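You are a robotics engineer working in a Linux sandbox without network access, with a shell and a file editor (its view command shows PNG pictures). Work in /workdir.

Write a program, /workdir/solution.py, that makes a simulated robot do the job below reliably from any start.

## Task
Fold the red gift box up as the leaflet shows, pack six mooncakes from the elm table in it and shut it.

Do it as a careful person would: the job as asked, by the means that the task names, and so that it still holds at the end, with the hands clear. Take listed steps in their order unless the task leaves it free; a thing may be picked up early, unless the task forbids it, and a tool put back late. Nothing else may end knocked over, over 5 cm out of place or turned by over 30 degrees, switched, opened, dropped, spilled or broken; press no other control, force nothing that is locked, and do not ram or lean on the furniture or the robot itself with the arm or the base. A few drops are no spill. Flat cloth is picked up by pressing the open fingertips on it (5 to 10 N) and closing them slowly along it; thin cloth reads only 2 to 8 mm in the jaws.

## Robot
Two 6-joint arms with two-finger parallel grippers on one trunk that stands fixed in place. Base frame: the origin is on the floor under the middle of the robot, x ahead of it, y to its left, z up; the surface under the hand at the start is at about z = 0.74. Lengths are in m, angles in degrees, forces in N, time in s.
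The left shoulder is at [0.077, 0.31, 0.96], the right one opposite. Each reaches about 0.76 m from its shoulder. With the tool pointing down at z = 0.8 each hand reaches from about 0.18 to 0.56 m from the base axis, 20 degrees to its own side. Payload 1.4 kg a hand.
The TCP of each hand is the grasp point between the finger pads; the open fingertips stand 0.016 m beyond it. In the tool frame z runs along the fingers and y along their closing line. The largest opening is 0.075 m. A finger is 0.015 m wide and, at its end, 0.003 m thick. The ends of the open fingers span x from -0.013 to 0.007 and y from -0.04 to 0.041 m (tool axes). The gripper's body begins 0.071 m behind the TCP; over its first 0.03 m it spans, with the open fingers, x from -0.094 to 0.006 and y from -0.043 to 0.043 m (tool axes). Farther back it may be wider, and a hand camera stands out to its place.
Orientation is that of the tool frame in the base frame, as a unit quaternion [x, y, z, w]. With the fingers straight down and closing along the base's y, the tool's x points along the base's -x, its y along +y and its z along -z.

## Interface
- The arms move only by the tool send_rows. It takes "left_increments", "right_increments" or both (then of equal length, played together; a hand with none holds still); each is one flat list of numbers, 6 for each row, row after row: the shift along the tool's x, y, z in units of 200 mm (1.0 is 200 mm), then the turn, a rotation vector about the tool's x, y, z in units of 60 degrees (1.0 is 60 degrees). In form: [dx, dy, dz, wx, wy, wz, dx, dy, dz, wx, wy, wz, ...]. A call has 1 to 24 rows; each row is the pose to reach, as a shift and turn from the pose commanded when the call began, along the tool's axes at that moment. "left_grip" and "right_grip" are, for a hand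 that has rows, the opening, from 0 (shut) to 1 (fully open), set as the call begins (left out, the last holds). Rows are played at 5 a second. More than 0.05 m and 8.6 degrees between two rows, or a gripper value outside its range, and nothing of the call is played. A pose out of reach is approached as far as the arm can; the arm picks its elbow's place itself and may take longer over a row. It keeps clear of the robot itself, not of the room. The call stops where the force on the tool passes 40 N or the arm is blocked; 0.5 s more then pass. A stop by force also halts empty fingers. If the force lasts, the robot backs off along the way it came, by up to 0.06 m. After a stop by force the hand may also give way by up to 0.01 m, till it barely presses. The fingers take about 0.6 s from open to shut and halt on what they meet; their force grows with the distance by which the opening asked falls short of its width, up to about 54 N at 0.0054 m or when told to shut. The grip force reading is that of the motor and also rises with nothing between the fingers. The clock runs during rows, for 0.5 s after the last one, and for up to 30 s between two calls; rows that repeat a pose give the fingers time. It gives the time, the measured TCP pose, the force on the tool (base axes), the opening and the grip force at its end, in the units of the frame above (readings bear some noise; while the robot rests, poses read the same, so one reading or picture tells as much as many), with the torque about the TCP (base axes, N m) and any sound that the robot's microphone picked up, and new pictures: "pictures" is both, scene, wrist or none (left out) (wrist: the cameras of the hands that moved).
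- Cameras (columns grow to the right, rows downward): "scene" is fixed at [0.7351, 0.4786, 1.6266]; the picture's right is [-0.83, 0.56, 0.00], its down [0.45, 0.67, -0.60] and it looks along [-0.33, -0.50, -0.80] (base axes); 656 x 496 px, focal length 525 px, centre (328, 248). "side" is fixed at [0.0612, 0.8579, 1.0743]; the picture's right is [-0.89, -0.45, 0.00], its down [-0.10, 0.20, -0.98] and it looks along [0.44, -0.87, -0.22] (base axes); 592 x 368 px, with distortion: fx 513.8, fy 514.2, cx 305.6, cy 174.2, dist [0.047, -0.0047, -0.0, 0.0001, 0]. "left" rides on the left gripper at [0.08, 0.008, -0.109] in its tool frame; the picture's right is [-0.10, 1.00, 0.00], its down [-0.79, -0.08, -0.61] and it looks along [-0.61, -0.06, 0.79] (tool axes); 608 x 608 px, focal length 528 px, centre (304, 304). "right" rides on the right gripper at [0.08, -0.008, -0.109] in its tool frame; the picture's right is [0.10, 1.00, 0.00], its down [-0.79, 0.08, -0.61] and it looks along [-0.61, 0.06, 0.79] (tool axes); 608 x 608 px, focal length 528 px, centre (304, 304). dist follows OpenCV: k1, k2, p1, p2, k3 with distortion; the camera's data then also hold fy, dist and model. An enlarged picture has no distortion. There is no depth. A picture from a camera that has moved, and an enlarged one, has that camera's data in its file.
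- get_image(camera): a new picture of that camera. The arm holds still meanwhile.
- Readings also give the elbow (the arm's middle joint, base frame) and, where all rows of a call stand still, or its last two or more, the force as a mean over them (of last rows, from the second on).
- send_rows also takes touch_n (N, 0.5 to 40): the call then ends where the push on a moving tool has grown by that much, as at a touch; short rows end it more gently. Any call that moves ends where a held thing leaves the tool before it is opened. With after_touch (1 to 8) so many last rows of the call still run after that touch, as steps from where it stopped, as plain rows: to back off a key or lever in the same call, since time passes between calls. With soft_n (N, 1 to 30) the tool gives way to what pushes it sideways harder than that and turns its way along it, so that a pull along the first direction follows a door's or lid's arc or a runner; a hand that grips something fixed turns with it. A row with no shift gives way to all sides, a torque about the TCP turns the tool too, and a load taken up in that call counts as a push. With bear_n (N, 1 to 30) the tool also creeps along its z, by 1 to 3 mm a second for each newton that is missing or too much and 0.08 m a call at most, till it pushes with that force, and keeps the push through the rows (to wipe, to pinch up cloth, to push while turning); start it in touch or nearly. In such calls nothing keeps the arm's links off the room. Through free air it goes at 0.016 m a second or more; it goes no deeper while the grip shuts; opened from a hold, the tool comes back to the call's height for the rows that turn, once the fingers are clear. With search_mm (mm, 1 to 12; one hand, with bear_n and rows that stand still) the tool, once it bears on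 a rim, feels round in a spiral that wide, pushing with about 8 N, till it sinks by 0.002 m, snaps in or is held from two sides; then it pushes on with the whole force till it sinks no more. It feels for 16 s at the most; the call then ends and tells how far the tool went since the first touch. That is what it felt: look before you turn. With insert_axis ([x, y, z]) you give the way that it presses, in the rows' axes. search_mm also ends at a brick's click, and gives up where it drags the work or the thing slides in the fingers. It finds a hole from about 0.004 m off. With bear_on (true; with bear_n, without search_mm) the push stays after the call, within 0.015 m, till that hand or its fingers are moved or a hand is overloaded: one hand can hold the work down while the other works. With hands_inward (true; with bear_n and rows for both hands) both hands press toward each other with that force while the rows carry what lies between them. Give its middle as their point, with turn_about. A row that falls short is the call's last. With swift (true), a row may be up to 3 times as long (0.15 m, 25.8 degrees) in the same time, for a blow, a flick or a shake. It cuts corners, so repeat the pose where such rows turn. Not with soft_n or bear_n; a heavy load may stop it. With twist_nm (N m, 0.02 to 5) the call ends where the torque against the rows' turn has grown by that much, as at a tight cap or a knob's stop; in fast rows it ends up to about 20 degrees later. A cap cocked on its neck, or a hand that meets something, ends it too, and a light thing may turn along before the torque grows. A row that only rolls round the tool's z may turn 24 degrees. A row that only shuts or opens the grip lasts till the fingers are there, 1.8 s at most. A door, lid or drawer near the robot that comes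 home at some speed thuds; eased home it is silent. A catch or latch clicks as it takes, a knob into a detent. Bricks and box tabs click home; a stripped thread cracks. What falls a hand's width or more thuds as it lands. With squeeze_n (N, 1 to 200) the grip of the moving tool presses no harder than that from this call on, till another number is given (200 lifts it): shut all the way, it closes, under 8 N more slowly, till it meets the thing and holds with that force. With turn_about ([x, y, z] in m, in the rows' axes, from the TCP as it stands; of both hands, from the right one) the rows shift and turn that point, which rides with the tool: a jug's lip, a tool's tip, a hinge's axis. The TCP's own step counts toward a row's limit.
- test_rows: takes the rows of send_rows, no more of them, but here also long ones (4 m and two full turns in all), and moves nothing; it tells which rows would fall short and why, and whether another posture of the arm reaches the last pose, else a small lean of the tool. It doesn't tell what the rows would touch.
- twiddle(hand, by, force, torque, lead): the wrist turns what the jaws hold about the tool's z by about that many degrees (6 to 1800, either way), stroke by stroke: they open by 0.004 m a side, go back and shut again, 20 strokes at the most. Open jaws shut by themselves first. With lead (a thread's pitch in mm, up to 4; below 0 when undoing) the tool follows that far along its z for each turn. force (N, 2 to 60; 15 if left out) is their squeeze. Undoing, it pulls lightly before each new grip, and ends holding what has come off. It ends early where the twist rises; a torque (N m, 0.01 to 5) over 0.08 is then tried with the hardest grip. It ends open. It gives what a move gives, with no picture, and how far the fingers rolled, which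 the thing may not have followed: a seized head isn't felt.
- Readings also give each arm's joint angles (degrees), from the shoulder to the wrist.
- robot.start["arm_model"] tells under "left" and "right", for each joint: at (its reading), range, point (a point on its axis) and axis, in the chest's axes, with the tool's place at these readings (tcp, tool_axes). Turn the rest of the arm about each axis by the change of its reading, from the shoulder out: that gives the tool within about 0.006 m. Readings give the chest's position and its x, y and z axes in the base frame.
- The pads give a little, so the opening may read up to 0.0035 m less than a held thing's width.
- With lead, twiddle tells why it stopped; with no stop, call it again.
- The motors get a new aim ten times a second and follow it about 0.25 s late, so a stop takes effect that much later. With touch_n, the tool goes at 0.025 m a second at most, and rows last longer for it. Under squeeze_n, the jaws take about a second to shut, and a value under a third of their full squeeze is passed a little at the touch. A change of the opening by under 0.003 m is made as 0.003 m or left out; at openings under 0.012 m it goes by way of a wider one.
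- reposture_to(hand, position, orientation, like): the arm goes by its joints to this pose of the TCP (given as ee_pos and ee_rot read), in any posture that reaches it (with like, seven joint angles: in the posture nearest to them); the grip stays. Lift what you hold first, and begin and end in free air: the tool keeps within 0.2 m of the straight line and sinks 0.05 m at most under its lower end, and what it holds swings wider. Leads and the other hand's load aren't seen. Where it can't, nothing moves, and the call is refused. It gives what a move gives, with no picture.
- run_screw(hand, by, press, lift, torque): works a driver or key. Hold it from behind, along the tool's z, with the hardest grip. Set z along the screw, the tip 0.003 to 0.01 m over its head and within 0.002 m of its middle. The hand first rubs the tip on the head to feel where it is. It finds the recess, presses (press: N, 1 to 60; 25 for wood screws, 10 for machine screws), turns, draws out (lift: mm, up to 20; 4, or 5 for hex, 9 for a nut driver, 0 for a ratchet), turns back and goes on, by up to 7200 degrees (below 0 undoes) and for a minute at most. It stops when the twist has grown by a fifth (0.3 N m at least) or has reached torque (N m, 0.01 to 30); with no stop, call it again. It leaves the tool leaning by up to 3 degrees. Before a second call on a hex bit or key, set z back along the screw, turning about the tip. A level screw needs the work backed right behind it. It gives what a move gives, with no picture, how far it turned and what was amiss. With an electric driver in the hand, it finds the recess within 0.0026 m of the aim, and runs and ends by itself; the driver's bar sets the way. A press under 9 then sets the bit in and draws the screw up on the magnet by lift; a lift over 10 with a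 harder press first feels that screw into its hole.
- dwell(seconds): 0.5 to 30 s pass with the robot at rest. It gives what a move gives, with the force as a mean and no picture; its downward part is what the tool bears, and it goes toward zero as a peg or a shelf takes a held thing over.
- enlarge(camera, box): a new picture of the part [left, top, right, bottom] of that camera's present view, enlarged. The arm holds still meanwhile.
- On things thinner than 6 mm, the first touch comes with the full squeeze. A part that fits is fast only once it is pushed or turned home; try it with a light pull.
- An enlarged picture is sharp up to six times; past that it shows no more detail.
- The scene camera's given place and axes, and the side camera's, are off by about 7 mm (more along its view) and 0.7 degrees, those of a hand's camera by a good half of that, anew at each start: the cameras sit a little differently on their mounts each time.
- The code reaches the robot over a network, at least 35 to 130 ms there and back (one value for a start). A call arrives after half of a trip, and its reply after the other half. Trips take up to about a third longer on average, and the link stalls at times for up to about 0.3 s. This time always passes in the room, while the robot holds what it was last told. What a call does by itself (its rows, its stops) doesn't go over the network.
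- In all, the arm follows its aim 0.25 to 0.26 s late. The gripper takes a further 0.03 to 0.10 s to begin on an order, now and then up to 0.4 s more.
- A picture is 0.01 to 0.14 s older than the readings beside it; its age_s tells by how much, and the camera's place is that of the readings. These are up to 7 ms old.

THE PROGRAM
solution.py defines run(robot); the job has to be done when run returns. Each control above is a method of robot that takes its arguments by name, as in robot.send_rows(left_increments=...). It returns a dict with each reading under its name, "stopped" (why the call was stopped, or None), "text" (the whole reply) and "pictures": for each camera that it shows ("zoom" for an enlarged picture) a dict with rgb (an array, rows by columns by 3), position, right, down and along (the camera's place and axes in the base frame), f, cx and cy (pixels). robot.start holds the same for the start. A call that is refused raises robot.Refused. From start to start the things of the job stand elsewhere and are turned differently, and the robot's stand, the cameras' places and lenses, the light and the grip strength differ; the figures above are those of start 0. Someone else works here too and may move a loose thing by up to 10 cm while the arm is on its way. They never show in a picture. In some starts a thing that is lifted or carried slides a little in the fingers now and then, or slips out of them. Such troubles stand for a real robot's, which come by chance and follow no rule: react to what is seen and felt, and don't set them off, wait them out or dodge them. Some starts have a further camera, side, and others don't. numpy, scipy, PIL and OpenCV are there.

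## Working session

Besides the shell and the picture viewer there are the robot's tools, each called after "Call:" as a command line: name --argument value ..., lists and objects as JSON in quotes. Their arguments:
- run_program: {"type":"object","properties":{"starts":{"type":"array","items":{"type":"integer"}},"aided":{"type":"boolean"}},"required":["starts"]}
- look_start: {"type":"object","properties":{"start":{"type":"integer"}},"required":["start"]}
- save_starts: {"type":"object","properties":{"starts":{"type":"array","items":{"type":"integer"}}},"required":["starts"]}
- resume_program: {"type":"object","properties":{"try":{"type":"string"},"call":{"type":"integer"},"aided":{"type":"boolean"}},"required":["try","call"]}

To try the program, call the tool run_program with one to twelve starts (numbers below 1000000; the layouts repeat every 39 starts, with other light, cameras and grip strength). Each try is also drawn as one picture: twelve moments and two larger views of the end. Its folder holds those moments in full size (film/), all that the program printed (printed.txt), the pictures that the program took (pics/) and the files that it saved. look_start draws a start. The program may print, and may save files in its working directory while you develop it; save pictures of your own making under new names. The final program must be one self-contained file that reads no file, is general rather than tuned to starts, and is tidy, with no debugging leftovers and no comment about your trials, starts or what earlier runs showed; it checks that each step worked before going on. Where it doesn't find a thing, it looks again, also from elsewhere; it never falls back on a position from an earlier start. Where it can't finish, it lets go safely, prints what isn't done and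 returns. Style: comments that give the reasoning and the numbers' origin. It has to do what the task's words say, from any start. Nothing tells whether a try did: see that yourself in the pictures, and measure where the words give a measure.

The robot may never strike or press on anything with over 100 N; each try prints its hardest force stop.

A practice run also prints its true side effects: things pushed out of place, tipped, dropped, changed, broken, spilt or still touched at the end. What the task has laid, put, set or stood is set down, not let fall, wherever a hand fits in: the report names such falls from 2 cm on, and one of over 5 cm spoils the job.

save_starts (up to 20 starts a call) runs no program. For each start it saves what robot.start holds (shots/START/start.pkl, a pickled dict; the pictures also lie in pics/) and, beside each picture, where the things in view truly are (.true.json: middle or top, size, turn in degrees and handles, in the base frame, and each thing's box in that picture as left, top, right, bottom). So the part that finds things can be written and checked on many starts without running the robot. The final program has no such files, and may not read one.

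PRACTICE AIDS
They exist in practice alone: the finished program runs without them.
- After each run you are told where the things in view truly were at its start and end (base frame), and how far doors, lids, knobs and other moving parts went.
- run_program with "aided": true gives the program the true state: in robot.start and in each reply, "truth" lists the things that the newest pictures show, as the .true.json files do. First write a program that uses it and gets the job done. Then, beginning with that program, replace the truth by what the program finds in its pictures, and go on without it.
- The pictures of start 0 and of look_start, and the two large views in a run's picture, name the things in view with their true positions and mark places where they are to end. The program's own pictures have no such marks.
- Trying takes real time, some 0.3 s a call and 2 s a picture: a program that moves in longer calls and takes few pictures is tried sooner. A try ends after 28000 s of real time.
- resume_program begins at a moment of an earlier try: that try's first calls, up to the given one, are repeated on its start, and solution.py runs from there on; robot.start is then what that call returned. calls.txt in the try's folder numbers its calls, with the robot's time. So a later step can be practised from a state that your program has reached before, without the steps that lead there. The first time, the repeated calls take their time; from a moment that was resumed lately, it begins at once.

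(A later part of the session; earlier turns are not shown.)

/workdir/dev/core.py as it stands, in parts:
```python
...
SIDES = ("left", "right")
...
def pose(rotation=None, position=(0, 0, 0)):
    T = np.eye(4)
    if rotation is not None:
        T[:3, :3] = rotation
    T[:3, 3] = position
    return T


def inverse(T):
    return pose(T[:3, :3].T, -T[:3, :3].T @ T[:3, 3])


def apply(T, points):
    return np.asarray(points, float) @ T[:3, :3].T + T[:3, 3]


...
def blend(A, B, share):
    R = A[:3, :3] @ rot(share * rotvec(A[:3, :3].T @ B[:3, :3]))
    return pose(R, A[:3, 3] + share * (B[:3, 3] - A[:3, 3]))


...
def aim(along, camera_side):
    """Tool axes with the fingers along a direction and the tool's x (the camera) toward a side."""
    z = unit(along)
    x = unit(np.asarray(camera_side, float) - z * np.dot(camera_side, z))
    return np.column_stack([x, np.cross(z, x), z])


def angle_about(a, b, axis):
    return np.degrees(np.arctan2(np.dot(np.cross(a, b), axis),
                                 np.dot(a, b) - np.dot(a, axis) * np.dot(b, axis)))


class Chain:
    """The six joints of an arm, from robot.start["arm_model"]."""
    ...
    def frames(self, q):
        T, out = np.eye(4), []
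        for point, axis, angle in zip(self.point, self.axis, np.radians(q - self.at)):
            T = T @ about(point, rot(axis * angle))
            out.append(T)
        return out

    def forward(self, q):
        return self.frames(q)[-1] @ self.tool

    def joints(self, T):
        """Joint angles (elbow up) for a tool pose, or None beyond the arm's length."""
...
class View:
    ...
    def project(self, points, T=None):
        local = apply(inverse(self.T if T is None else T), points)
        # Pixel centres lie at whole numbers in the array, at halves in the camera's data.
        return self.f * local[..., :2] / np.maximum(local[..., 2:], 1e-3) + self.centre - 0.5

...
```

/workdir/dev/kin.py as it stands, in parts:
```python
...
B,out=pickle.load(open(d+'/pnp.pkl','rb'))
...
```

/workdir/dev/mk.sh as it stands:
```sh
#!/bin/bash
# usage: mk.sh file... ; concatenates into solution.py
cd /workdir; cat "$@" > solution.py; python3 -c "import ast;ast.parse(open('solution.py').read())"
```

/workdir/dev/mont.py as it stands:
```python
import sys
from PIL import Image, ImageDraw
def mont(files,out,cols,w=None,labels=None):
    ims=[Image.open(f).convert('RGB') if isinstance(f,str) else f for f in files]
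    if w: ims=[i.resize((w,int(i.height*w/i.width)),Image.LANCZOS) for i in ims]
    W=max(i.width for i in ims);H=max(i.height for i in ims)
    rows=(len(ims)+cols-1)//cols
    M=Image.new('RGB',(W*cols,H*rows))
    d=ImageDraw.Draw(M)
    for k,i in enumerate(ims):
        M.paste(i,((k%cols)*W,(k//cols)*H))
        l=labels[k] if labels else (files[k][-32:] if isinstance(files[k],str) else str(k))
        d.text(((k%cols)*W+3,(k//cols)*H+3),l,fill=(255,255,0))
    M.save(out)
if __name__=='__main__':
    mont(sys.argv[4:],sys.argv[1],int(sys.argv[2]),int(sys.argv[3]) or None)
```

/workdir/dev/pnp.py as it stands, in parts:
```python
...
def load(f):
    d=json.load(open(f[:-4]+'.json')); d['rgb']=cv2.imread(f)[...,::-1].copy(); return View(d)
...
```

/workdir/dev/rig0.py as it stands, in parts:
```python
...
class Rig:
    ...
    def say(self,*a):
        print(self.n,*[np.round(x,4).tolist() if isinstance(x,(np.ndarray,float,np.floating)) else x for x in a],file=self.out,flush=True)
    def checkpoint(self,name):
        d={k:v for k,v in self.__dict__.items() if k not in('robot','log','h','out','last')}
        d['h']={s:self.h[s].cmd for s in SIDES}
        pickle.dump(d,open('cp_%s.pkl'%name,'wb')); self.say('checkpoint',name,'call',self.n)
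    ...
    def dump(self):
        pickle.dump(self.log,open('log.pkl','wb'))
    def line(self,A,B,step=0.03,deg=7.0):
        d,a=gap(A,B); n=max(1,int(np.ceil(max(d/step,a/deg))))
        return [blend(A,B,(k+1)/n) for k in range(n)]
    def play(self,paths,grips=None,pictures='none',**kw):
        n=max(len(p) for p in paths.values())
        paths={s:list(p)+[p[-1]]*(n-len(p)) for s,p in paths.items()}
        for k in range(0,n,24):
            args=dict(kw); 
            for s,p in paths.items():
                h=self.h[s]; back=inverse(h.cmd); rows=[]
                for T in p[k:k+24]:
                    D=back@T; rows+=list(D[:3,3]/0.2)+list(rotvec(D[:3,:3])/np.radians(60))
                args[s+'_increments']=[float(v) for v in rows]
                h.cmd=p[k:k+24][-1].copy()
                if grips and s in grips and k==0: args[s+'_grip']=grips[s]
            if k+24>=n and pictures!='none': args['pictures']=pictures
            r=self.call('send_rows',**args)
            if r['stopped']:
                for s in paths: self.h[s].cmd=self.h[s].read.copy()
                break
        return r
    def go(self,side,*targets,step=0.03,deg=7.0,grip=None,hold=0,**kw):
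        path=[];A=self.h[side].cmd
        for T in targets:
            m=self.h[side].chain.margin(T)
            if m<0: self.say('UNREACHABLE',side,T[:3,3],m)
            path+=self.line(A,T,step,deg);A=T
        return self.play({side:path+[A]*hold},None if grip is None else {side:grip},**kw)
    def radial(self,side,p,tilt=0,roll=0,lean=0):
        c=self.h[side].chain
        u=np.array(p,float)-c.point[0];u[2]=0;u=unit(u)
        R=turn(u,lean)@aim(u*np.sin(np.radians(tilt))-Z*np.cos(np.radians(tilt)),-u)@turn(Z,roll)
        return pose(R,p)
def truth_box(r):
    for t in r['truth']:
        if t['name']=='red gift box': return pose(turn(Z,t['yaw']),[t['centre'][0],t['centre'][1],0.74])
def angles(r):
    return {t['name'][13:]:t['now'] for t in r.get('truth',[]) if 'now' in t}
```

```bash
cd /workdir && cat >> dev/rig0.py <<'E'
def grav(c,q):
    F=c.frames(q); T=F[-1]@c.tool
    pts=[apply(F[1],(c.point[1]+c.point[2])/2),apply(F[2],(c.point[2]+c.point[3])/2),apply(F[3],(c.point[3]+c.point[4])/2),apply(F[4],c.wrist),apply(T,[-0.044,0,-0.09])]
    ms=[1.47,0.98,0.47,0.40,0.75]
    tau=np.zeros(6)
    for j in range(1,6):
        a=F[j][:3,:3]@c.axis[j];p=apply(F[j],c.point[j])
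        tau[j]=sum(np.dot(np.cross(pp-p,[0,0,-9.81*m]),a) for pp,m in zip(pts[j-1:],ms[j-1:]))
    return tau
CAL={'left':([-0.13,-0.34,-0.17,-0.19,0.35,0.42],[0,0.06,0.11,0.1,0.12,0]),'right':([0,-0.25,-0.08,-0.09,0.33,0.47],[0,0.03,0,0.17,0.02,0])}
TIP=pose(None,[0,0,0.016])
def corr(h,T,sign):
    q=h.chain.joints(T)
    if q is None: raise RuntimeError('unreachable %s %s'%(h.side,T[:3,3]))
    o,f=CAL[h.side]
    return h.chain.forward(q+sign*(np.array(o)+np.array(f)*grav(h.chain,q)))
class Rig2(Rig):
    # poses of the fingertip in the box frame
    def w(self,side,T): return corr(self.h[side],self.B@T@inverse(TIP),-1)
    def at(self,side): return inverse(self.B)@corr(self.h[side],self.h[side].read,1)@TIP
    def cm(self,side): return inverse(self.B)@corr(self.h[side],self.h[side].cmd,1)@TIP
    def mv(self,side,*Ts,**kw):
        r=self.go(side,*[self.w(side,T) for T in Ts],**kw); self.rep(side,r); return r
    def rep(self,side,r):
        a=self.at(side);c=self.cm(side)
        self.say(side,'cmd',(c[:3,3]*1000).round(1),'at',(a[:3,3]*1000).round(1),'F',(self.B[:3,:3].T@self.h[side].force).round(1),'w',self.h[side].width,[v for k,v in r.items() if 'reach' in k] or '',{k:v for k,v in angles(r).items() if abs(v)>0.5} or '',*([ 'box',(inverse(self.B)@truth_box(r))[:2,3].round(3),round(angle_about(self.B[:3,0],truth_box(r)[:3,0],Z))] if r.get('pictures') and truth_box(r) is not None else []))
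def P(R,x,y,z): return pose(R,np.array([x,y,z])/1000)
def dirn(az,tilt):
    "unit vector pointing down, tilted by tilt toward azimuth az (box frame)"
    a,t=np.radians([az,tilt]); return np.array([np.cos(a)*np.sin(t),np.sin(a)*np.sin(t),-np.cos(t)])
def hor(az): return dirn(az,90)
E
sed -i "s/            if r\['stopped'\]:/            if r['stopped'] or any('out of reach' in k for k in r):/" dev/rig0.py
cat > dev/e2.py <<'E'
def run(robot):
    g=Rig2(robot); g.B=truth_box(robot.start)
    try:
        g.go('right',g.radial('right',[0.3,-0.25,0.92]),grip=0)
        # left holds: box az: -x is away from robot, +y is to the right
        RL=aim(dirn(100,35),hor(280))
        g.mv('left',P(RL,10,-30,60),grip=0.5)
        for z in (10,5,2,0,-3,-6,-10,-15): g.mv('left',P(RL,10,-30,z),hold=2)
        RR=aim(dirn(225,20),hor(0))
        g.mv('right',P(RR,-150,30,100))
        for z in (20,5,2,0,-2,-4): g.mv('right',P(RR,-150,30,z),hold=2)
        g.mv('right',P(RR,-150,30,-4),pictures='both')
        g.checkpoint('a')
        for x in (-144,-140,-136,-132): g.mv('right',P(RR,x,30,-3),hold=2)
        for a in (10,20,40,60,80,100,120):
            r=np.radians(a)
            g.mv('right',P(RR,-96.4-36*np.cos(r),30,36*np.sin(r)-2),step=0.005,hold=1,pictures='both' if a in (20,60,120) else 'none')
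        g.mv('right',P(RR,-100,30,80),hold=3,pictures='both')
    finally: g.dump()
E
dev/mk.sh dev/core.py dev/rig0.py dev/e2.py
cat > dev/last.sh <<'E'
#!/bin/bash
# show out.txt of the newest run and a montage of its pictures matching pattern $1
cd /workdir; d=$(ls -d runs/* | sort -V | tail -1); echo $d; cat $d/out.txt | cut -c1-330; tail -5 $d/printed.txt
f=$(ls $d/pics/*.png | grep -v /000_ | grep -E "${1:-.}")
[ -n "$f" ] && python3 dev/mont.py view/a.png ${2:-4} ${3:-480} $f
E
chmod +x dev/last.sh
```

```text
(no output)
```

Call:
run_program --starts '[3]' --aided true

```text
start 3: the program ran to its end; ended at 40 s after 30 calls; force stops 0; side effects: cake box is still touched; picture: runs/007_start3/film.png
truly, at the start (base frame, m): red gift box middle [0.36, -0.035, 0.741], turned -168.0 degrees; mooncake middle [0.397, -0.413, 0.753], turned 9.0 degrees; red gift box inside top [0.361, -0.036, 0.743], turned -168.0 degrees; mooncake middle [0.271, -0.362, 0.753], turned -62.0 degrees; mooncake middle [0.478, -0.385, 0.753], turned 19.0 degrees; mooncake middle [0.269, 0.192, 0.753], turned -98.0 degrees; mooncake middle [0.347, 0.198, 0.753], turned -50.0 degrees; mooncake middle [0.532, 0.181, 0.753], turned -4.0 degrees; red gift box right lid wing middle [0.294, -0.24, 0.741], turned to 0.0 degrees (shut 90.0, open 0.0); red gift box lid middle [0.398, -0.215, 0.741], turned to 0.0 degrees (shut 90.0, open 0.0); red gift box right back ear middle [0.265, -0.151, 0.741], turned to 0.0 degrees (shut 90.0, open 0.0); red gift box lid flap middle [0.416, -0.298, 0.741], turned to 0.0 degrees (shut 90.0, open 0.0); red gift box right front ear middle [0.226, 0.036, 0.741], turned to 0.0 degrees (shut 90.0, open 0.0); red gift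 box back wall middle [0.38, -0.127, 0.741], turned to -0.0 degrees (shut 90.0, open 0.0); red gift box front wall middle [0.341, 0.058, 0.741], turned to -0.0 degrees (shut 90.0, open 0.0); red gift box wall top middle [0.336, 0.081, 0.741], turned to -0.0 degrees (shut 90.0, open 0.0)
truly, at the end (base frame, m): red gift box middle [0.365, -0.043, 0.741], turned -169.0 degrees; mooncake middle [0.397, -0.413, 0.753], turned 9.0 degrees; red gift box inside top [0.366, -0.045, 0.743], turned -169.0 degrees; mooncake middle [0.271, -0.362, 0.753], turned -62.0 degrees; mooncake middle [0.478, -0.385, 0.753], turned 19.0 degrees; mooncake middle [0.269, 0.192, 0.753], turned -98.0 degrees; mooncake middle [0.347, 0.198, 0.753], turned -50.0 degrees; mooncake middle [0.532, 0.181, 0.753], turned -4.0 degrees; red gift box front wall middle [0.347, 0.05, 0.742], turned to 0.0 degrees (shut 90.0, open 0.0); red gift box wall top middle [0.342, 0.073, 0.742], turned to -0.0 degrees (shut 90.0, open 0.0); red gift box left side middle [0.48, -0.02, 0.742], turned to 0.1 degrees (shut 90.0, open 0.0); red gift box inner wall middle [0.337, 0.096, 0.742], turned to -0.0 degrees (shut 90.0, open 0.0); red gift box right side middle [0.251, -0.066, 0.742], turned to 0.0 degrees (shut 90.0, open 0.0); red gift box left back ear middle [0.499, -0.112, 0.742], turned to 0.1 degrees (shut 90.0, open 0.0); red gift box right front ear middle [0.232, 0.028, 0.742], turned to 0.0 degrees (shut 90.0, open 0.0); red gift box back wall middle [0.384, -0.136, 0.741], turned to 0.0 degrees (shut 90.0, open 0.0)
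truly, parts that move: red gift box right lid wing turns from 90 (shut) to 0 (open) degrees: 0 at the start, 0 to 0 on the way, 0 at the end; red gift box lid turns from 90 (shut) to 0 (open) degrees: 0 at the start, 0 to 0 on the way, 0 at the end; red gift box right back ear turns from 90 (shut) to 0 (open) degrees: 0 at the start, 0 to 0 on the way, 0 at the end; red gift box lid flap turns from 90 (shut) to 0 (open) degrees: 0 at the start, 0 to 0 on the way, 0 at the end; red gift box right front ear turns from 90 (shut) to 0 (open) degrees: 0 at the start, 0 to 0 on the way, 0 at the end; red gift box back wall turns from 90 (shut) to 0 (open) degrees: -0 at the start, -0 to -0 on the way, 0 at the end; red gift box front wall turns from 90 (shut) to 0 (open) degrees: -0 at the start, -0 to -0 on the way, 0 at the end; red gift box wall top turns from 90 (shut) to 0 (open) degrees: -0 at the start, -0 to -0 on the way, -0 at the end
```

```bash
cd /workdir && dev/last.sh . 5 380
```

```text
runs/007_start3
2 left cmd [10.1, -30.1, 59.9] at [9.0, -28.4, 62.3] F [0.3, -0.9, 1.5] w 0.038  
3 left cmd [10.1, -30.1, 9.9] at [9.3, -28.8, 13.2] F [-0.3, 0.0, 0.7] w 0.038  
4 left cmd [10.1, -30.1, 4.9] at [9.3, -29.0, 8.4] F [-0.3, -0.1, 0.7] w 0.038  
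5 left cmd [10.1, -30.1, 1.9] at [9.6, -28.3, 5.9] F [-0.2, 0.3, 2.1] w 0.038  
6 left cmd [10.1, -30.1, -0.0] at [9.5, -27.7, 5.8] F [0.1, -0.5, 2.1] w 0.038  
7 left cmd [10.1, -30.1, -3.0] at [8.8, -26.7, 5.8] F [0.6, -1.2, 3.4] w 0.038  
8 left cmd [10.1, -30.1, -6.0] at [8.4, -25.1, 5.5] F [0.5, -1.7, 5.6] w 0.038  
9 left cmd [10.1, -30.1, -10.0] at [6.8, -21.6, 5.2] F [1.5, -4.0, 8.6] w 0.038  
10 left cmd [10.1, -30.1, -15.0] at [5.8, -19.5, 4.9] F [2.0, -4.7, 10.8] w 0.038  
11 right cmd [-149.8, 30.0, 100.0] at [-150.0, 29.3, 104.8] F [3.9, 2.0, -0.5] w 0.0  
12 right cmd [-149.8, 30.0, 20.0] at [-150.3, 31.4, 26.6] F [-0.1, -0.2, 0.5] w 0.0  
13 right cmd [-149.8, 30.0, 5.0] at [-154.8, 29.8, 20.8] F [1.5, 0.3, 3.5] w 0.0  
14 right cmd [-149.8, 30.0, 2.0] at [-156.6, 29.0, 19.6] F [3.4, 0.3, 4.3] w 0.0  
15 right cmd [-149.8, 30.0, -0.0] at [-157.0, 28.6, 18.9] F [5.0, 0.7, 4.5] w 0.0  
16 right cmd [-149.8, 30.0, -2.0] at [-158.8, 28.5, 17.5] F [3.1, 0.4, 4.0] w 0.0  
17 right cmd [-149.8, 30.0, -4.0] at [-160.2, 28.0, 16.7] F [1.8, 0.2, 4.8] w 0.0  
18 right cmd [-149.8, 30.0, -4.0] at [-160.2, 28.0, 16.6] F [2.3, 0.0, 4.2] w 0.0   box [-0.003, 0.008] 0
18 checkpoint a call 18
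19 right cmd [-143.8, 30.0, -3.0] at [-148.7, 30.2, 3.2] F [-1.7, -0.2, 0.7] w 0.0  
20 right cmd [-139.8, 30.0, -3.0] at [-148.6, 30.0, 3.3] F [-3.5, -0.7, 0.7] w 0.0  
21 right cmd [-135.8, 30.0, -3.0] at [-148.2, 28.8, 3.6] F [-4.0, -0.5, 0.4] w 0.0  
22 right cmd [-131.8, 30.0, -3.0] at [-148.0, 28.6, 3.7] F [-4.3, -0.7, 0.0] w 0.0  
23 right cmd [-131.7, 30.0, 4.2] at [-147.6, 29.0, 5.8] F [-3.8, 0.7, -0.9] w 0.0  {'left side': 1.7}
24 right cmd [-130.0, 30.0, 10.3] at [-130.5, 31.5, 6.9] F [-2.2, 0.2, -1.0] w 0.0   box [-0.003, 0.009] -1
25 right cmd [-123.8, 30.0, 21.1] at [-124.9, 32.2, 17.8] F [-0.2, -0.2, -0.1] w 0.0  
26 right cmd [-114.2, 30.0, 29.2] at [-114.4, 32.2, 26.2] F [-1.1, -0.1, -0.2] w 0.0   box [-0.003, 0.009] -1
27 right cmd [-102.5, 30.0, 33.4] at [-102.1, 30.6, 30.3] F [-1.7, -1.2, -0.2] w 0.0  
28 right cmd [-90.0, 30.0, 33.4] at [-89.4, 31.0, 29.9] F [0.2, -0.1, -0.5] w 0.0  
29 right cmd [-78.2, 30.0, 29.2] at [-78.1, 31.6, 25.8] F [-0.0, -0.6, 0.0] w 0.0   box [-0.003, 0.009] -1
30 right cmd [-99.8, 30.0, 80.0] at [-101.1, 31.7, 76.4] F [1.0, -0.1, -0.1] w 0.0   box [-0.003, 0.009] -1
```

View /workdir/view/a.png

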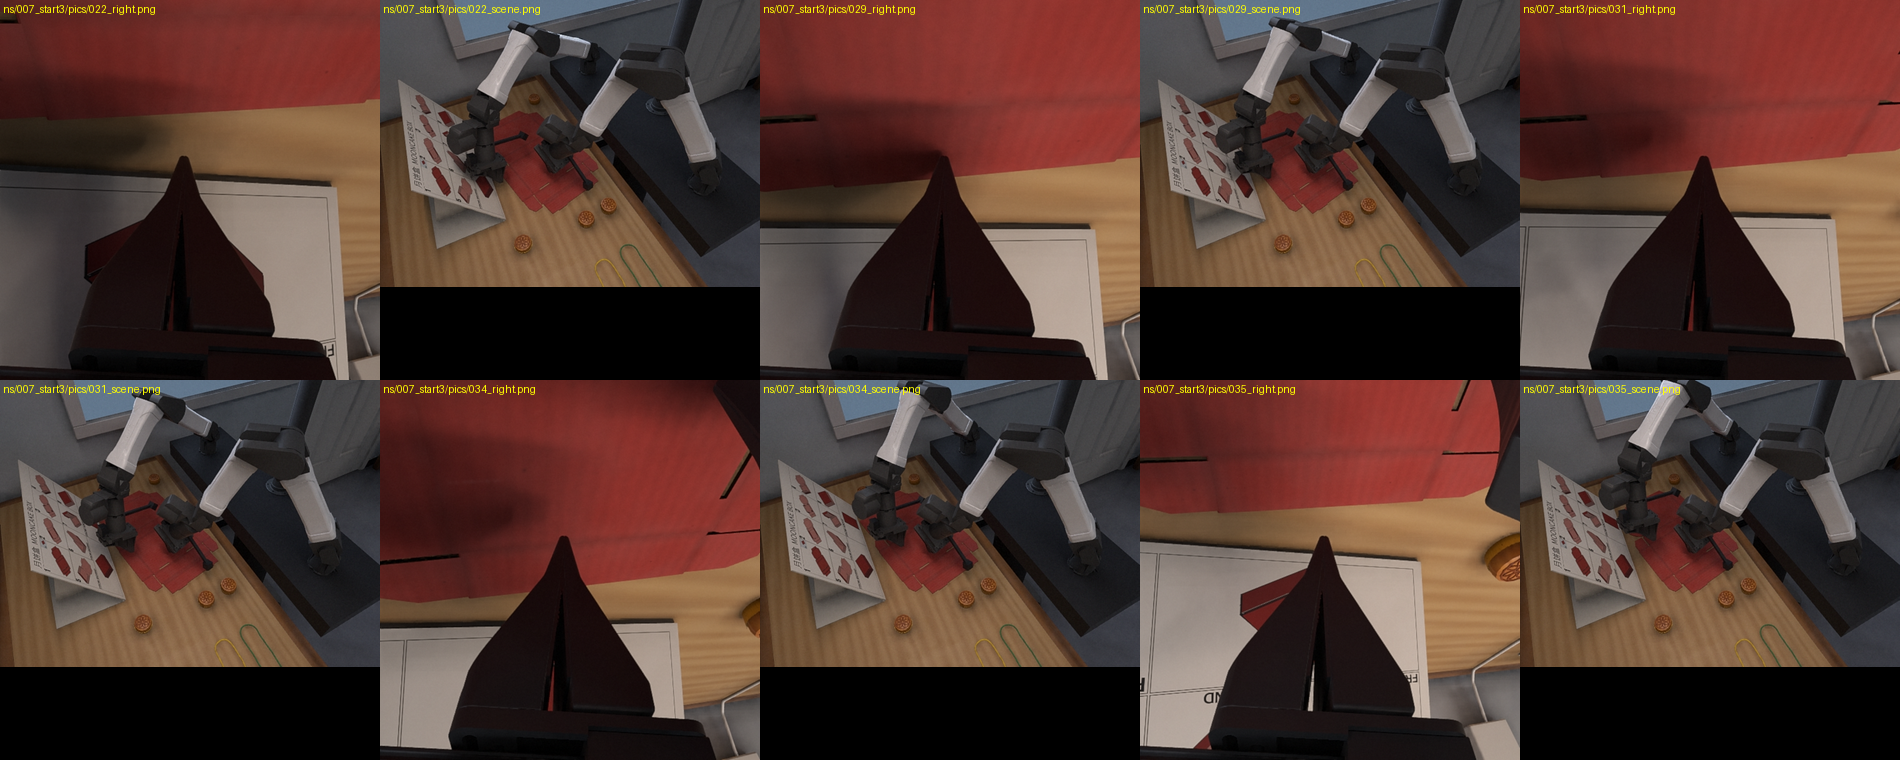

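```bash
cd /workdir && cat > dev/stiff.py <<'E'
exec(open('/workdir/dev/pnp.py').read().split("if __name__")[0])
def jac(c,q):
    F=c.frames(q);T=F[-1]@c.tool;J=np.zeros((6,6))
    for j in range(6):
        a=F[j][:3,:3]@c.axis[j];p=apply(F[j],c.point[j]);J[:3,j]=np.cross(a,T[:3,3]-p);J[3:,j]=a
    return J
A=[];Tq=[]
for d in sys.argv[1:]:
    start=int(d.split('start')[1]);s=pickle.load(open(f'shots/{start}/start.pkl','rb'))
    chest=pose(np.array(s['chest axes']).T,s['chest position'])
    for e in pickle.load(open(d+'/log.pkl','rb')):
        for side in SIDES:
            c=Chain(s['arm_model'][side],chest); r=e['r']
            if side+'_ft_force' not in r or c.joints(e['cmd'][side]) is None: continue
            q=e['q'][side];dq=np.radians(q-c.joints(e['cmd'][side]))
            if abs(dq).max()>.3: continue
            A.append(dq);Tq.append(jac(c,q).T@np.r_[r.get(side+'_mean force',r[side+'_ft_force']),r[side+'_wrist_torque']])
A=np.array(A);Tq=np.array(Tq)
for j in range(6):
    k=np.polyfit(A[:,j],Tq[:,j],1);print(j,k.round(2),np.std(Tq[:,j]-np.polyval(k,A[:,j])).round(2),np.std(Tq[:,j]).round(2))
E
python3 dev/stiff.py runs/007_start3
```

```text
0 [13.37 -0.06] 0.24 0.24
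1 [57.95 -0.22] 0.36 1.33
2 [23.99 -0.34] 0.43 0.44
3 [17.03 -0.1 ] 0.23 0.32
4 [13.85 -0.  ] 0.08 0.16
5 [6.37 0.04] 0.05 0.06
```

```bash
cd /workdir && cat >> dev/stiff.py <<'E'
np.set_printoptions(suppress=True,linewidth=200)
for a,t in zip(A,Tq):
    if abs(a).max()>0.02: print(np.degrees(a).round(1),t.round(2),(t/a).round(0))
E
python3 dev/stiff.py runs/007_start3 | awk '!s[substr($0,1,30)]++' | head -24
```

```text
0 [13.37 -0.06] 0.24 0.24
1 [57.95 -0.22] 0.36 1.33
2 [23.99 -0.34] 0.43 0.44
3 [17.03 -0.1 ] 0.23 0.32
4 [13.85 -0.  ] 0.08 0.16
5 [6.37 0.04] 0.05 0.06
[ 0.1 -1.3 -0.3  0.9 -0.  -0. ] [-0.05 -0.97 -0.2   0.06 -0.06  0.05] [ -34.   44.   35.    4.  205. -377.]
[ 0.1 -1.6 -0.3  0.8 -0.3 -0. ] [-0.18 -1.81 -0.63 -0.1  -0.11  0.07] [-111.   64.  133.   -7.   20. -517.]
[-0.  -2.  -0.4  0.4 -0.7  0.1] [-0.27 -2.49 -0.33  0.15 -0.18  0.09] [1764.   72.   46.   22.   14.   54.]
[-0.1 -2.6 -0.4  0.6 -1.   0.1] [-0.25 -3.2  -0.53  0.11 -0.27  0.12] [132.  69.  69.  11.  15.  72.]
[-0.1 -2.6 -0.4  0.5 -1.   0.1] [-0.18 -2.61 -0.12  0.26 -0.26  0.09] [97. 57. 16. 31. 14. 56.]
[-0.1 -2.6 -0.4  0.5 -1.1  0.1] [-0.2  -2.97 -0.6   0.02 -0.24  0.08] [103.  64.  79.   3.  12.  51.]
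[ 0.  -2.   0.2  0.2  0.2 -0.2] [ 0.03 -1.68 -0.67  0.05  0.03  0.01] [  84.   49. -155.   16.    9.   -2.]
[ 0.  -2.2  0.2 -0.1  0.2 -0.2] [ 0.33 -1.89 -0.46  0.29 -0.11 -0.02] [1004.   50. -117. -180.  -30.    4.]
[ 0.  -2.2 -0.1  0.2  0.2 -0.3] [ 0.33 -1.77 -0.07  0.6  -0.08 -0.01] [1000.   47.   83.  183.  -22.    1.]
[ 0.  -2.  -0.4  0.2  0.2 -0.4] [ 0.21 -1.75 -0.43  0.27 -0.03 -0.02] [660.  50.  58.  91.  -8.   3.]
[ 0.  -2.2 -0.3 -0.2  0.2 -0.4] [ 0.09 -2.44 -1.11 -0.13  0.02 -0.02] [287.  64. 219.  47.   6.   3.]
[-0.1 -2.6 -0.4  0.5 -1.2  0.1] [-0.01 -3.07 -0.53  0.08 -0.36  0.12] [ 3. 67. 70. 10. 17. 72.]
[-0.2 -0.4 -0.3 -2.   0.1 -0.4] [-0.36 -0.99 -1.46 -0.97  0.11 -0.02] [129. 130. 312.  28.  67.   3.]
[-0.2 -0.3 -0.4 -2.7  0.2 -0.3] [-0.35 -0.9  -1.5  -1.04  0.07 -0.  ] [116. 160. 216.  22.  26.   0.]
[-0.1 -2.6 -0.4  0.4 -1.2  0.1] [ 0.43 -2.68 -0.59  0.   -0.49  0.13] [-228.   58.   77.    1.   23.   79.]
[-0.2  0.2 -0.3 -3.3  0.3 -0.3] [-0.96 -0.31 -1.01 -0.85  0.35 -0.08] [314. -85. 180.  15.  79.  14.]
[-0.1 -2.5 -0.4  0.4 -1.2  0.1] [ 0.01 -3.34 -0.89 -0.11 -0.36  0.15] [ -6.  75. 117. -17.  17.  91.]
[-0.1 -2.5 -0.5  0.3 -1.2  0.1] [-0.08 -3.02 -0.69 -0.04 -0.27  0.1 ] [44. 68. 74. -8. 13. 60.]
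```

```bash
cd /workdir && cat >> dev/rig0.py <<'E'
KJ=np.array([80,80,80,18,18,18.])
def jac(c,q,tip=0.016):
    F=c.frames(q);T=F[-1]@c.tool;J=np.zeros((6,6));pt=apply(T,[0,0,tip])
    for j in range(6):
        a=F[j][:3,:3]@c.axis[j];p=apply(F[j],c.point[j]);J[:3,j]=np.cross(a,pt-p);J[3:,j]=a
    return J
def _wf(self,side,T,F):
    c=self.h[side].chain; q=c.joints(self.w(side,T))
    return c.forward(q+np.degrees(jac(c,q)[:3].T@(self.B[:3,:3]@np.array(F,float))/KJ))
def _push(self,**kw):
    "kw: left=(T,F), right=(T,F)"
    sides=[s for s in SIDES if s in kw]; tg={s:kw.pop(s) for s in sides}
    hold=kw.pop('hold',1); step=kw.pop('step',0.008)
    paths={s:self.line(self.h[s].cmd,self.wf(s,*tg[s]),step) for s in sides}
    n=max(len(p) for p in paths.values())
    paths={s:[blend(self.h[s].cmd,paths[s][-1],(k+1)/n) for k in range(n)]+[paths[s][-1]]*hold for s in sides}
    r=self.play(paths,**kw)
    for s in sides:
        self.say('  want',(tg[s][0][:3,3]*1000).round(1),np.round(tg[s][1],1)); self.rep(s,r)
    return r
Rig2.wf=_wf;Rig2.push=_push
E
cat > dev/e3.py <<'E'
def run(robot):
    g=Rig2(robot); g.B=truth_box(robot.start)
    try:
        RL=aim(dirn(120,22),hor(300))
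        g.mv('left',P(RL,-20,-50,60),grip=0.6)
        g.mv('left',P(RL,-20,-50,8))
        g.push(left=(P(RL,-20,-50,5),(0,0,-5)))
        g.push(left=(P(RL,-20,-50,5),(0,0,-20)))
        # outer finger's pad at x
        RR=aim(dirn(180,10),hor(90)); 
        sgn=np.sign(RR[0,1]); 
        def F(x,z,R=RR): return P(R,x,30,z)@pose(None,[0,-sgn*0.0375,0])
        g.mv('right',F(150,60),grip=1)
        g.mv('right',F(150,5))
        g.push(right=(F(147,0),(0,0,-2)),pictures='both')
        g.checkpoint('a')
        for f in (2,4,6): g.push(right=(F(137.5,0),(-f,0,-2)))
        for a in (0,5,10,20,30,45,60,75,90,105,120):
            r=np.radians(a); f=6 if a<40 else 2
            g.push(right=(F(96.4+41*np.cos(r),41*np.sin(r)-(0 if a<30 else 5)),(-f*np.cos(r)-1.5*np.sin(r),0,-f*np.sin(r)+1.5*np.cos(r))),pictures='both' if a in (20,60,120) else 'none')
        g.mv('right',F(100,80),hold=3,pictures='both')
    finally: g.dump()
E
dev/mk.sh dev/core.py dev/rig0.py dev/e3.py
```

```text
(no output)
```

Call:
run_program --starts '[3]' --aided true

```text
start 3: the program ran to its end; ended at 26 s after 22 calls; force stops 0; side effects: cake box is still touched; cake box right side is still touched; picture: runs/008_start3/film.png
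truly, at the start (base frame, m): red gift box middle [0.36, -0.035, 0.741], turned -168.0 degrees; mooncake middle [0.397, -0.413, 0.753], turned 9.0 degrees; red gift box inside top [0.361, -0.036, 0.743], turned -168.0 degrees; mooncake middle [0.271, -0.362, 0.753], turned -62.0 degrees; mooncake middle [0.478, -0.385, 0.753], turned 19.0 degrees; mooncake middle [0.269, 0.192, 0.753], turned -98.0 degrees; mooncake middle [0.347, 0.198, 0.753], turned -50.0 degrees; mooncake middle [0.532, 0.181, 0.753], turned -4.0 degrees; red gift box right lid wing middle [0.294, -0.24, 0.741], turned to 0.0 degrees (shut 90.0, open 0.0); red gift box lid middle [0.398, -0.215, 0.741], turned to 0.0 degrees (shut 90.0, open 0.0); red gift box right back ear middle [0.265, -0.151, 0.741], turned to 0.0 degrees (shut 90.0, open 0.0); red gift box lid flap middle [0.416, -0.298, 0.741], turned to 0.0 degrees (shut 90.0, open 0.0); red gift box right front ear middle [0.226, 0.036, 0.741], turned to 0.0 degrees (shut 90.0, open 0.0); red gift box back wall middle [0.38, -0.127, 0.741], turned to -0.0 degrees (shut 90.0, open 0.0); red gift box front wall middle [0.341, 0.058, 0.741], turned to -0.0 degrees (shut 90.0, open 0.0); red gift box wall top middle [0.336, 0.081, 0.741], turned to -0.0 degrees (shut 90.0, open 0.0)
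truly, at the end (base frame, m): red gift box middle [0.36, -0.035, 0.741], turned -168.0 degrees; mooncake middle [0.397, -0.413, 0.753], turned 9.0 degrees; red gift box inside top [0.361, -0.036, 0.743], turned -168.0 degrees; mooncake middle [0.271, -0.362, 0.753], turned -62.0 degrees; mooncake middle [0.478, -0.385, 0.753], turned 19.0 degrees; mooncake middle [0.269, 0.192, 0.753], turned -98.0 degrees; mooncake middle [0.347, 0.198, 0.753], turned -50.0 degrees; mooncake middle [0.532, 0.181, 0.753], turned -4.0 degrees; red gift box front wall middle [0.341, 0.058, 0.741], turned to 0.0 degrees (shut 90.0, open 0.0); red gift box right side middle [0.246, -0.059, 0.741], turned to -0.0 degrees (shut 90.0, open 0.0); red gift box wall top middle [0.336, 0.081, 0.741], turned to -0.0 degrees (shut 90.0, open 0.0); red gift box right back ear middle [0.266, -0.151, 0.742], turned to 0.1 degrees (shut 90.0, open 0.0); red gift box inner wall middle [0.331, 0.104, 0.742], turned to -0.0 degrees (shut 90.0, open 0.0); red gift box left front ear middle [0.455, 0.084, 0.741], turned to 0.0 degrees (shut 90.0, open 0.0); red gift box left side middle [0.475, -0.011, 0.741], turned to 0.0 degrees (shut 90.0, open 0.0); red gift box back wall middle [0.38, -0.127, 0.741], turned to 0.0 degrees (shut 90.0, open 0.0)
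truly, parts that move: red gift box right lid wing turns from 90 (shut) to 0 (open) degrees: 0 at the start, 0 to 0 on the way, 0 at the end; red gift box lid turns from 90 (shut) to 0 (open) degrees: 0 at the start, 0 to 0 on the way, 0 at the end; red gift box right back ear turns from 90 (shut) to 0 (open) degrees: 0 at the start, 0 to 0.1 on the way, 0.1 at the end; red gift box lid flap turns from 90 (shut) to 0 (open) degrees: 0 at the start, 0 to 0 on the way, 0 at the end; red gift box right front ear turns from 90 (shut) to 0 (open) degrees: 0 at the start, 0 to 0 on the way, 0 at the end; red gift box back wall turns from 90 (shut) to 0 (open) degrees: -0 at the start, -0 to -0 on the way, 0 at the end; red gift box front wall turns from 90 (shut) to 0 (open) degrees: -0 at the start, -0 to -0 on the way, 0 at the end; red gift box wall top turns from 90 (shut) to 0 (open) degrees: -0 at the start, -0 to -0 on the way, -0 at the end
```

```bash
cd /workdir && dev/last.sh . 5 380
```

```text
runs/008_start3
1 left cmd [-19.9, -50.1, 60.0] at [-20.3, -47.9, 61.9] F [0.1, 1.3, 1.3] w 0.045  
2 left cmd [-19.9, -50.1, 8.0] at [-21.1, -50.1, 11.0] F [0.2, -0.1, 1.6] w 0.045  
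3   want [-20.0, -50.0, 5.0] [0, 0, -5]
3 left cmd [-10.7, -63.1, -8.9] at [-16.2, -55.4, 3.0] F [0.3, -0.4, 4.7] w 0.045  
4   want [-20.0, -50.0, 5.0] [0, 0, -20]
4 left cmd [18.6, -104.3, -44.9] at [-14.4, -56.4, 0.7] F [0.2, -1.2, 20.5] w 0.045  
5 right cmd [113.2, 30.1, 66.5] at [113.3, 29.3, 67.6] F [1.5, 2.1, 0.3] w 0.075  
6 right cmd [112.6, 28.6, 63.5] at [112.6, 28.6, 63.5] F [1.7, -0.8, 1.0] w 0.075 ["row 1 (row 1: the arm would meet the robot's body; short by 0.022 m and 0.0 degrees)"] 
7   want [110.1, 30.0, 6.5] [0, 0, -2]
7 right cmd [112.5, 28.8, 63.6] at [112.5, 28.8, 63.6] F [-0.4, 0.5, 0.4] w 0.075 ["row 1 (row 1: the arm would meet the robot's body; short by 0.008 m and 0.0 degrees)"]  box [0.0, 0.0] 0
7 checkpoint a call 7
8   want [100.6, 30.0, 6.5] [-2, 0, -2]
8 right cmd [94.5, 27.8, 6.8] at [97.1, 27.6, 11.3] F [1.7, 0.2, 6.9] w 0.075  
9   want [100.6, 30.0, 6.5] [-4, 0, -2]
9 right cmd [96.9, 27.6, 11.3] at [96.9, 27.6, 11.3] F [1.6, -0.8, 8.2] w 0.075 ['row 2 (row 2: the arm would meet the other arm; short by 0.007 m and 1.0 degrees)'] 
10   want [100.6, 30.0, 6.5] [-6, 0, -2]
10 right cmd [96.9, 27.7, 11.3] at [96.9, 27.7, 11.3] F [2.2, -1.0, 7.4] w 0.075 ['row 1 (row 1: the arm would meet the other arm; short by 0.007 m and 2.0 degrees)'] 
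11   want [100.5, 30.0, 6.5] [-6.0, 0.0, 1.5]
11 right cmd [96.9, 27.7, 11.3] at [96.9, 27.7, 11.3] F [1.9, -1.7, 7.0] w 0.075 ['row 1 (row 1: the arm would meet the other arm; short by 0.006 m and 1.0 degrees)'] 
12   want [100.3, 30.0, 10.1] [-6.1, 0.0, 1.0]
12 right cmd [96.9, 27.7, 11.3] at [96.9, 27.7, 11.3] F [2.3, -1.2, 7.5] w 0.075 ['row 1 (row 1: the arm would meet the other arm; short by 0.007 m and 1.0 degrees)'] 
13   want [99.8, 30.0, 13.6] [-6.2, 0.0, 0.4]
13 right cmd [96.9, 27.7, 11.3] at [96.9, 27.7, 11.3] F [2.3, -0.4, 7.9] w 0.075 ['row 1 (row 1: the arm would meet the other arm; short by 0.007 m and 1.0 degrees)'] 
14   want [98.0, 30.0, 20.5] [-6.2, 0.0, -0.6]
14 right cmd [96.9, 27.7, 11.3] at [96.9, 27.7, 11.3] F [1.9, -0.4, 6.9] w 0.075 ['row 1 (row 1: the arm would meet the other arm; short by 0.008 m and 1.0 degrees)']  box [0.0, 0.0] 0
15   want [95.0, 30.0, 22.0] [-5.9, 0.0, -1.7]
15 right cmd [96.9, 27.7, 11.3] at [96.9, 27.7, 11.3] F [1.3, -1.5, 6.5] w 0.075 ['row 1 (row 1: the arm would meet the other arm; short by 0.008 m and 1.0 degrees)'] 
16   want [88.5, 30.0, 30.5] [-2.5, 0.0, -0.4]
16 right cmd [96.9, 27.7, 11.3] at [96.9, 27.7, 11.3] F [1.8, -0.9, 6.7] w 0.075 ['row 1 (row 1: the arm would meet the other arm; short by 0.008 m and 0.0 degrees)'] 
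17   want [80.0, 30.0, 37.0] [-2.3, 0.0, -1.0]
17 right cmd [96.9, 27.7, 11.2] at [96.9, 27.7, 11.2] F [1.8, -0.8, 7.9] w 0.075 ['row 1 (row 1: the arm would meet the other arm; short by 0.007 m and 0.0 degrees)']  box [0.0, 0.0] 0
18   want [70.1, 30.0, 41.1] [-2.0, 0.0, -1.5]
18 right cmd [96.9, 27.7, 11.2] at [96.9, 27.7, 11.2] F [1.8, -0.3, 6.7] w 0.075 ['row 1 (row 1: the arm would meet the other arm; short by 0.007 m and 0.0 degrees)'] 
19   want [59.5, 30.0, 42.5] [-1.5, 0.0, -2.0]
19 right cmd [96.9, 27.7, 11.2] at [96.9, 27.7, 11.2] F [2.4, -0.8, 7.8] w 0.075 ['row 1 (row 1: the arm would meet the other arm; short by 0.007 m and 0.0 degrees)'] 
20   want [48.9, 30.0, 41.1] [-0.9, 0.0, -2.3]
20 right cmd [96.9, 27.7, 11.2] at [96.9, 27.7, 11.2] F [1.2, -0.3, 8.3] w 0.075 ['row 1 (row 1: the arm would meet the other arm; short by 0.009 m and 0.0 degrees)'] 
21   want [39.0, 30.0, 37.0] [-0.3, 0.0, -2.5]
21 right cmd [96.9, 27.7, 11.2] at [96.9, 27.7, 11.2] F [2.3, -1.4, 7.8] w 0.075 ['row 1 (row 1: the arm would meet the other arm; short by 0.007 m and 0.0 degrees)']  box [0.0, 0.0] 0
22 right cmd [96.9, 27.7, 11.2] at [96.9, 27.7, 11.2] F [1.8, -1.1, 8.2] w 0.075 ['row 1 (row 1: the arm would meet the other arm; short by 0.028 m and 0.0 degrees)']  box [0.0, 0.0] 0
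```

View /workdir/view/a.png

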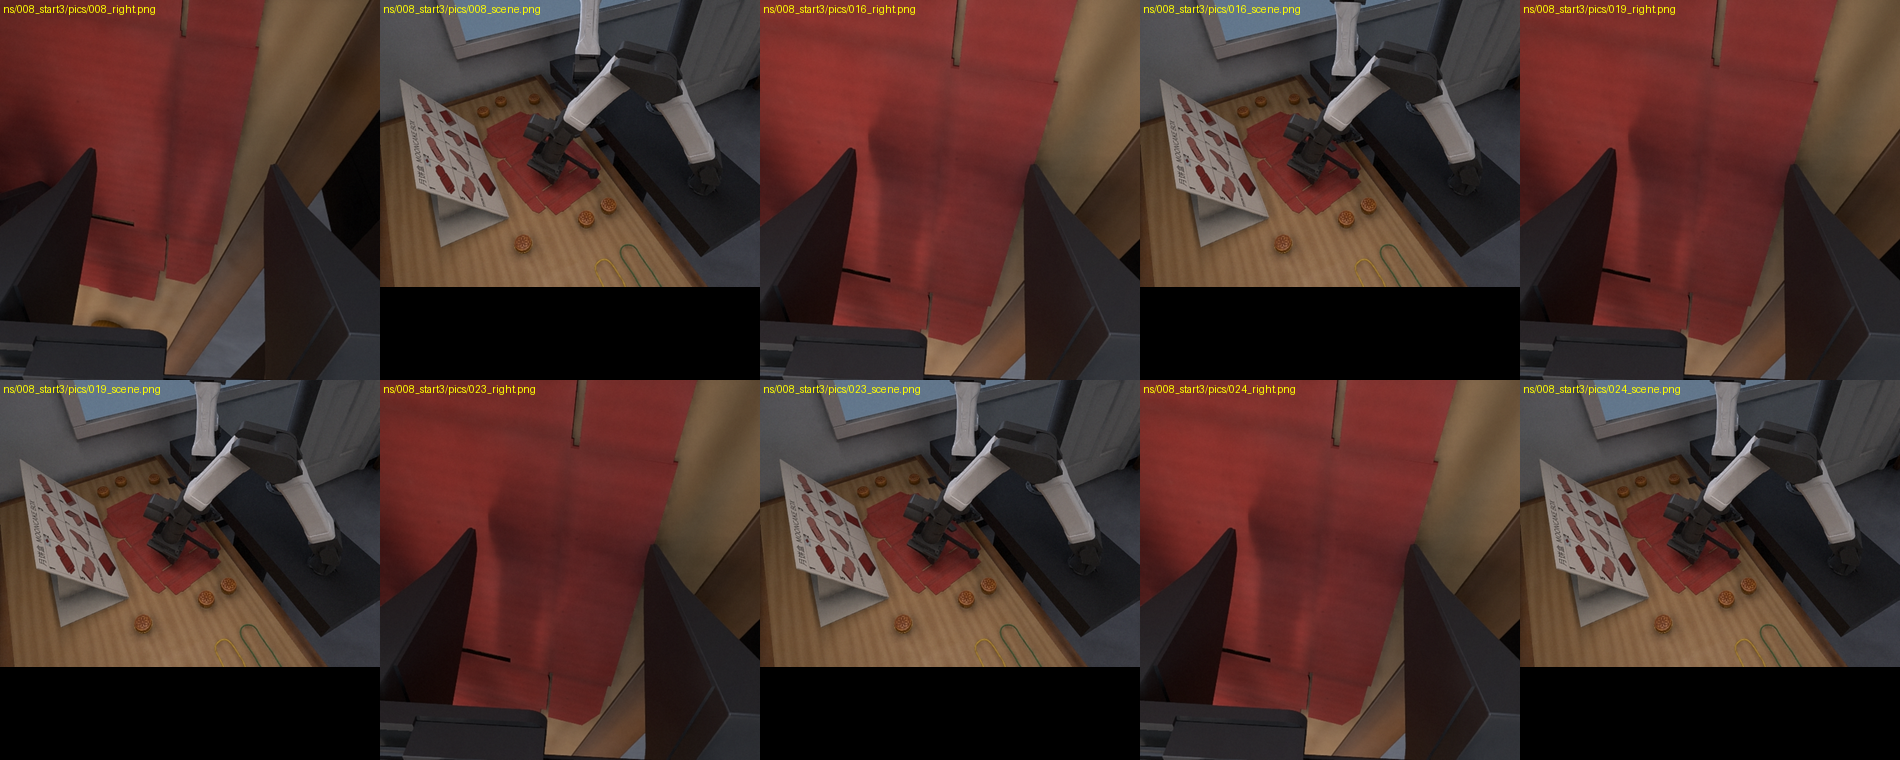

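```bash
cd /workdir
cat > dev/top.py <<'E'
exec(open('/workdir/dev/pnp.py').read().split("if __name__")[0])
ims=[]
for s in map(int,sys.argv[1:]):
    v=load(f'shots/{s}/pics/000_scene.png')
    xs=np.arange(0.95,0.05,-0.0025);ys=np.arange(0.5,-0.5,-0.0025)
    G=np.stack([*np.meshgrid(xs,ys,indexing='ij'),np.full((len(xs),len(ys)),0.74)],-1)
    p=v.project(G).astype(np.float32)
    im=cv2.remap(v.rgb[...,::-1],p[...,0],p[...,1],cv2.INTER_LINEAR); im=np.clip(im*1.3,0,255).astype(np.uint8)
    for x in np.arange(.1,.95,.1): r=int((0.95-x)/0.0025);im[r,::4]=255;cv2.putText(im,'%.1f'%x,(0,r),0,.35,(0,255,255))
    im[::4,200]=255;cv2.putText(im,str(s),(370,15),0,.6,(0,255,0));ims.append(im)
cv2.imwrite('view/a.png',np.vstack([np.hstack(ims[i:i+5]) for i in range(0,len(ims),5)]))
E
python3 dev/top.py 0 1 3 4 7 12 15 20 21 30 34 36 37 38 8
```

```text
(no output)
```

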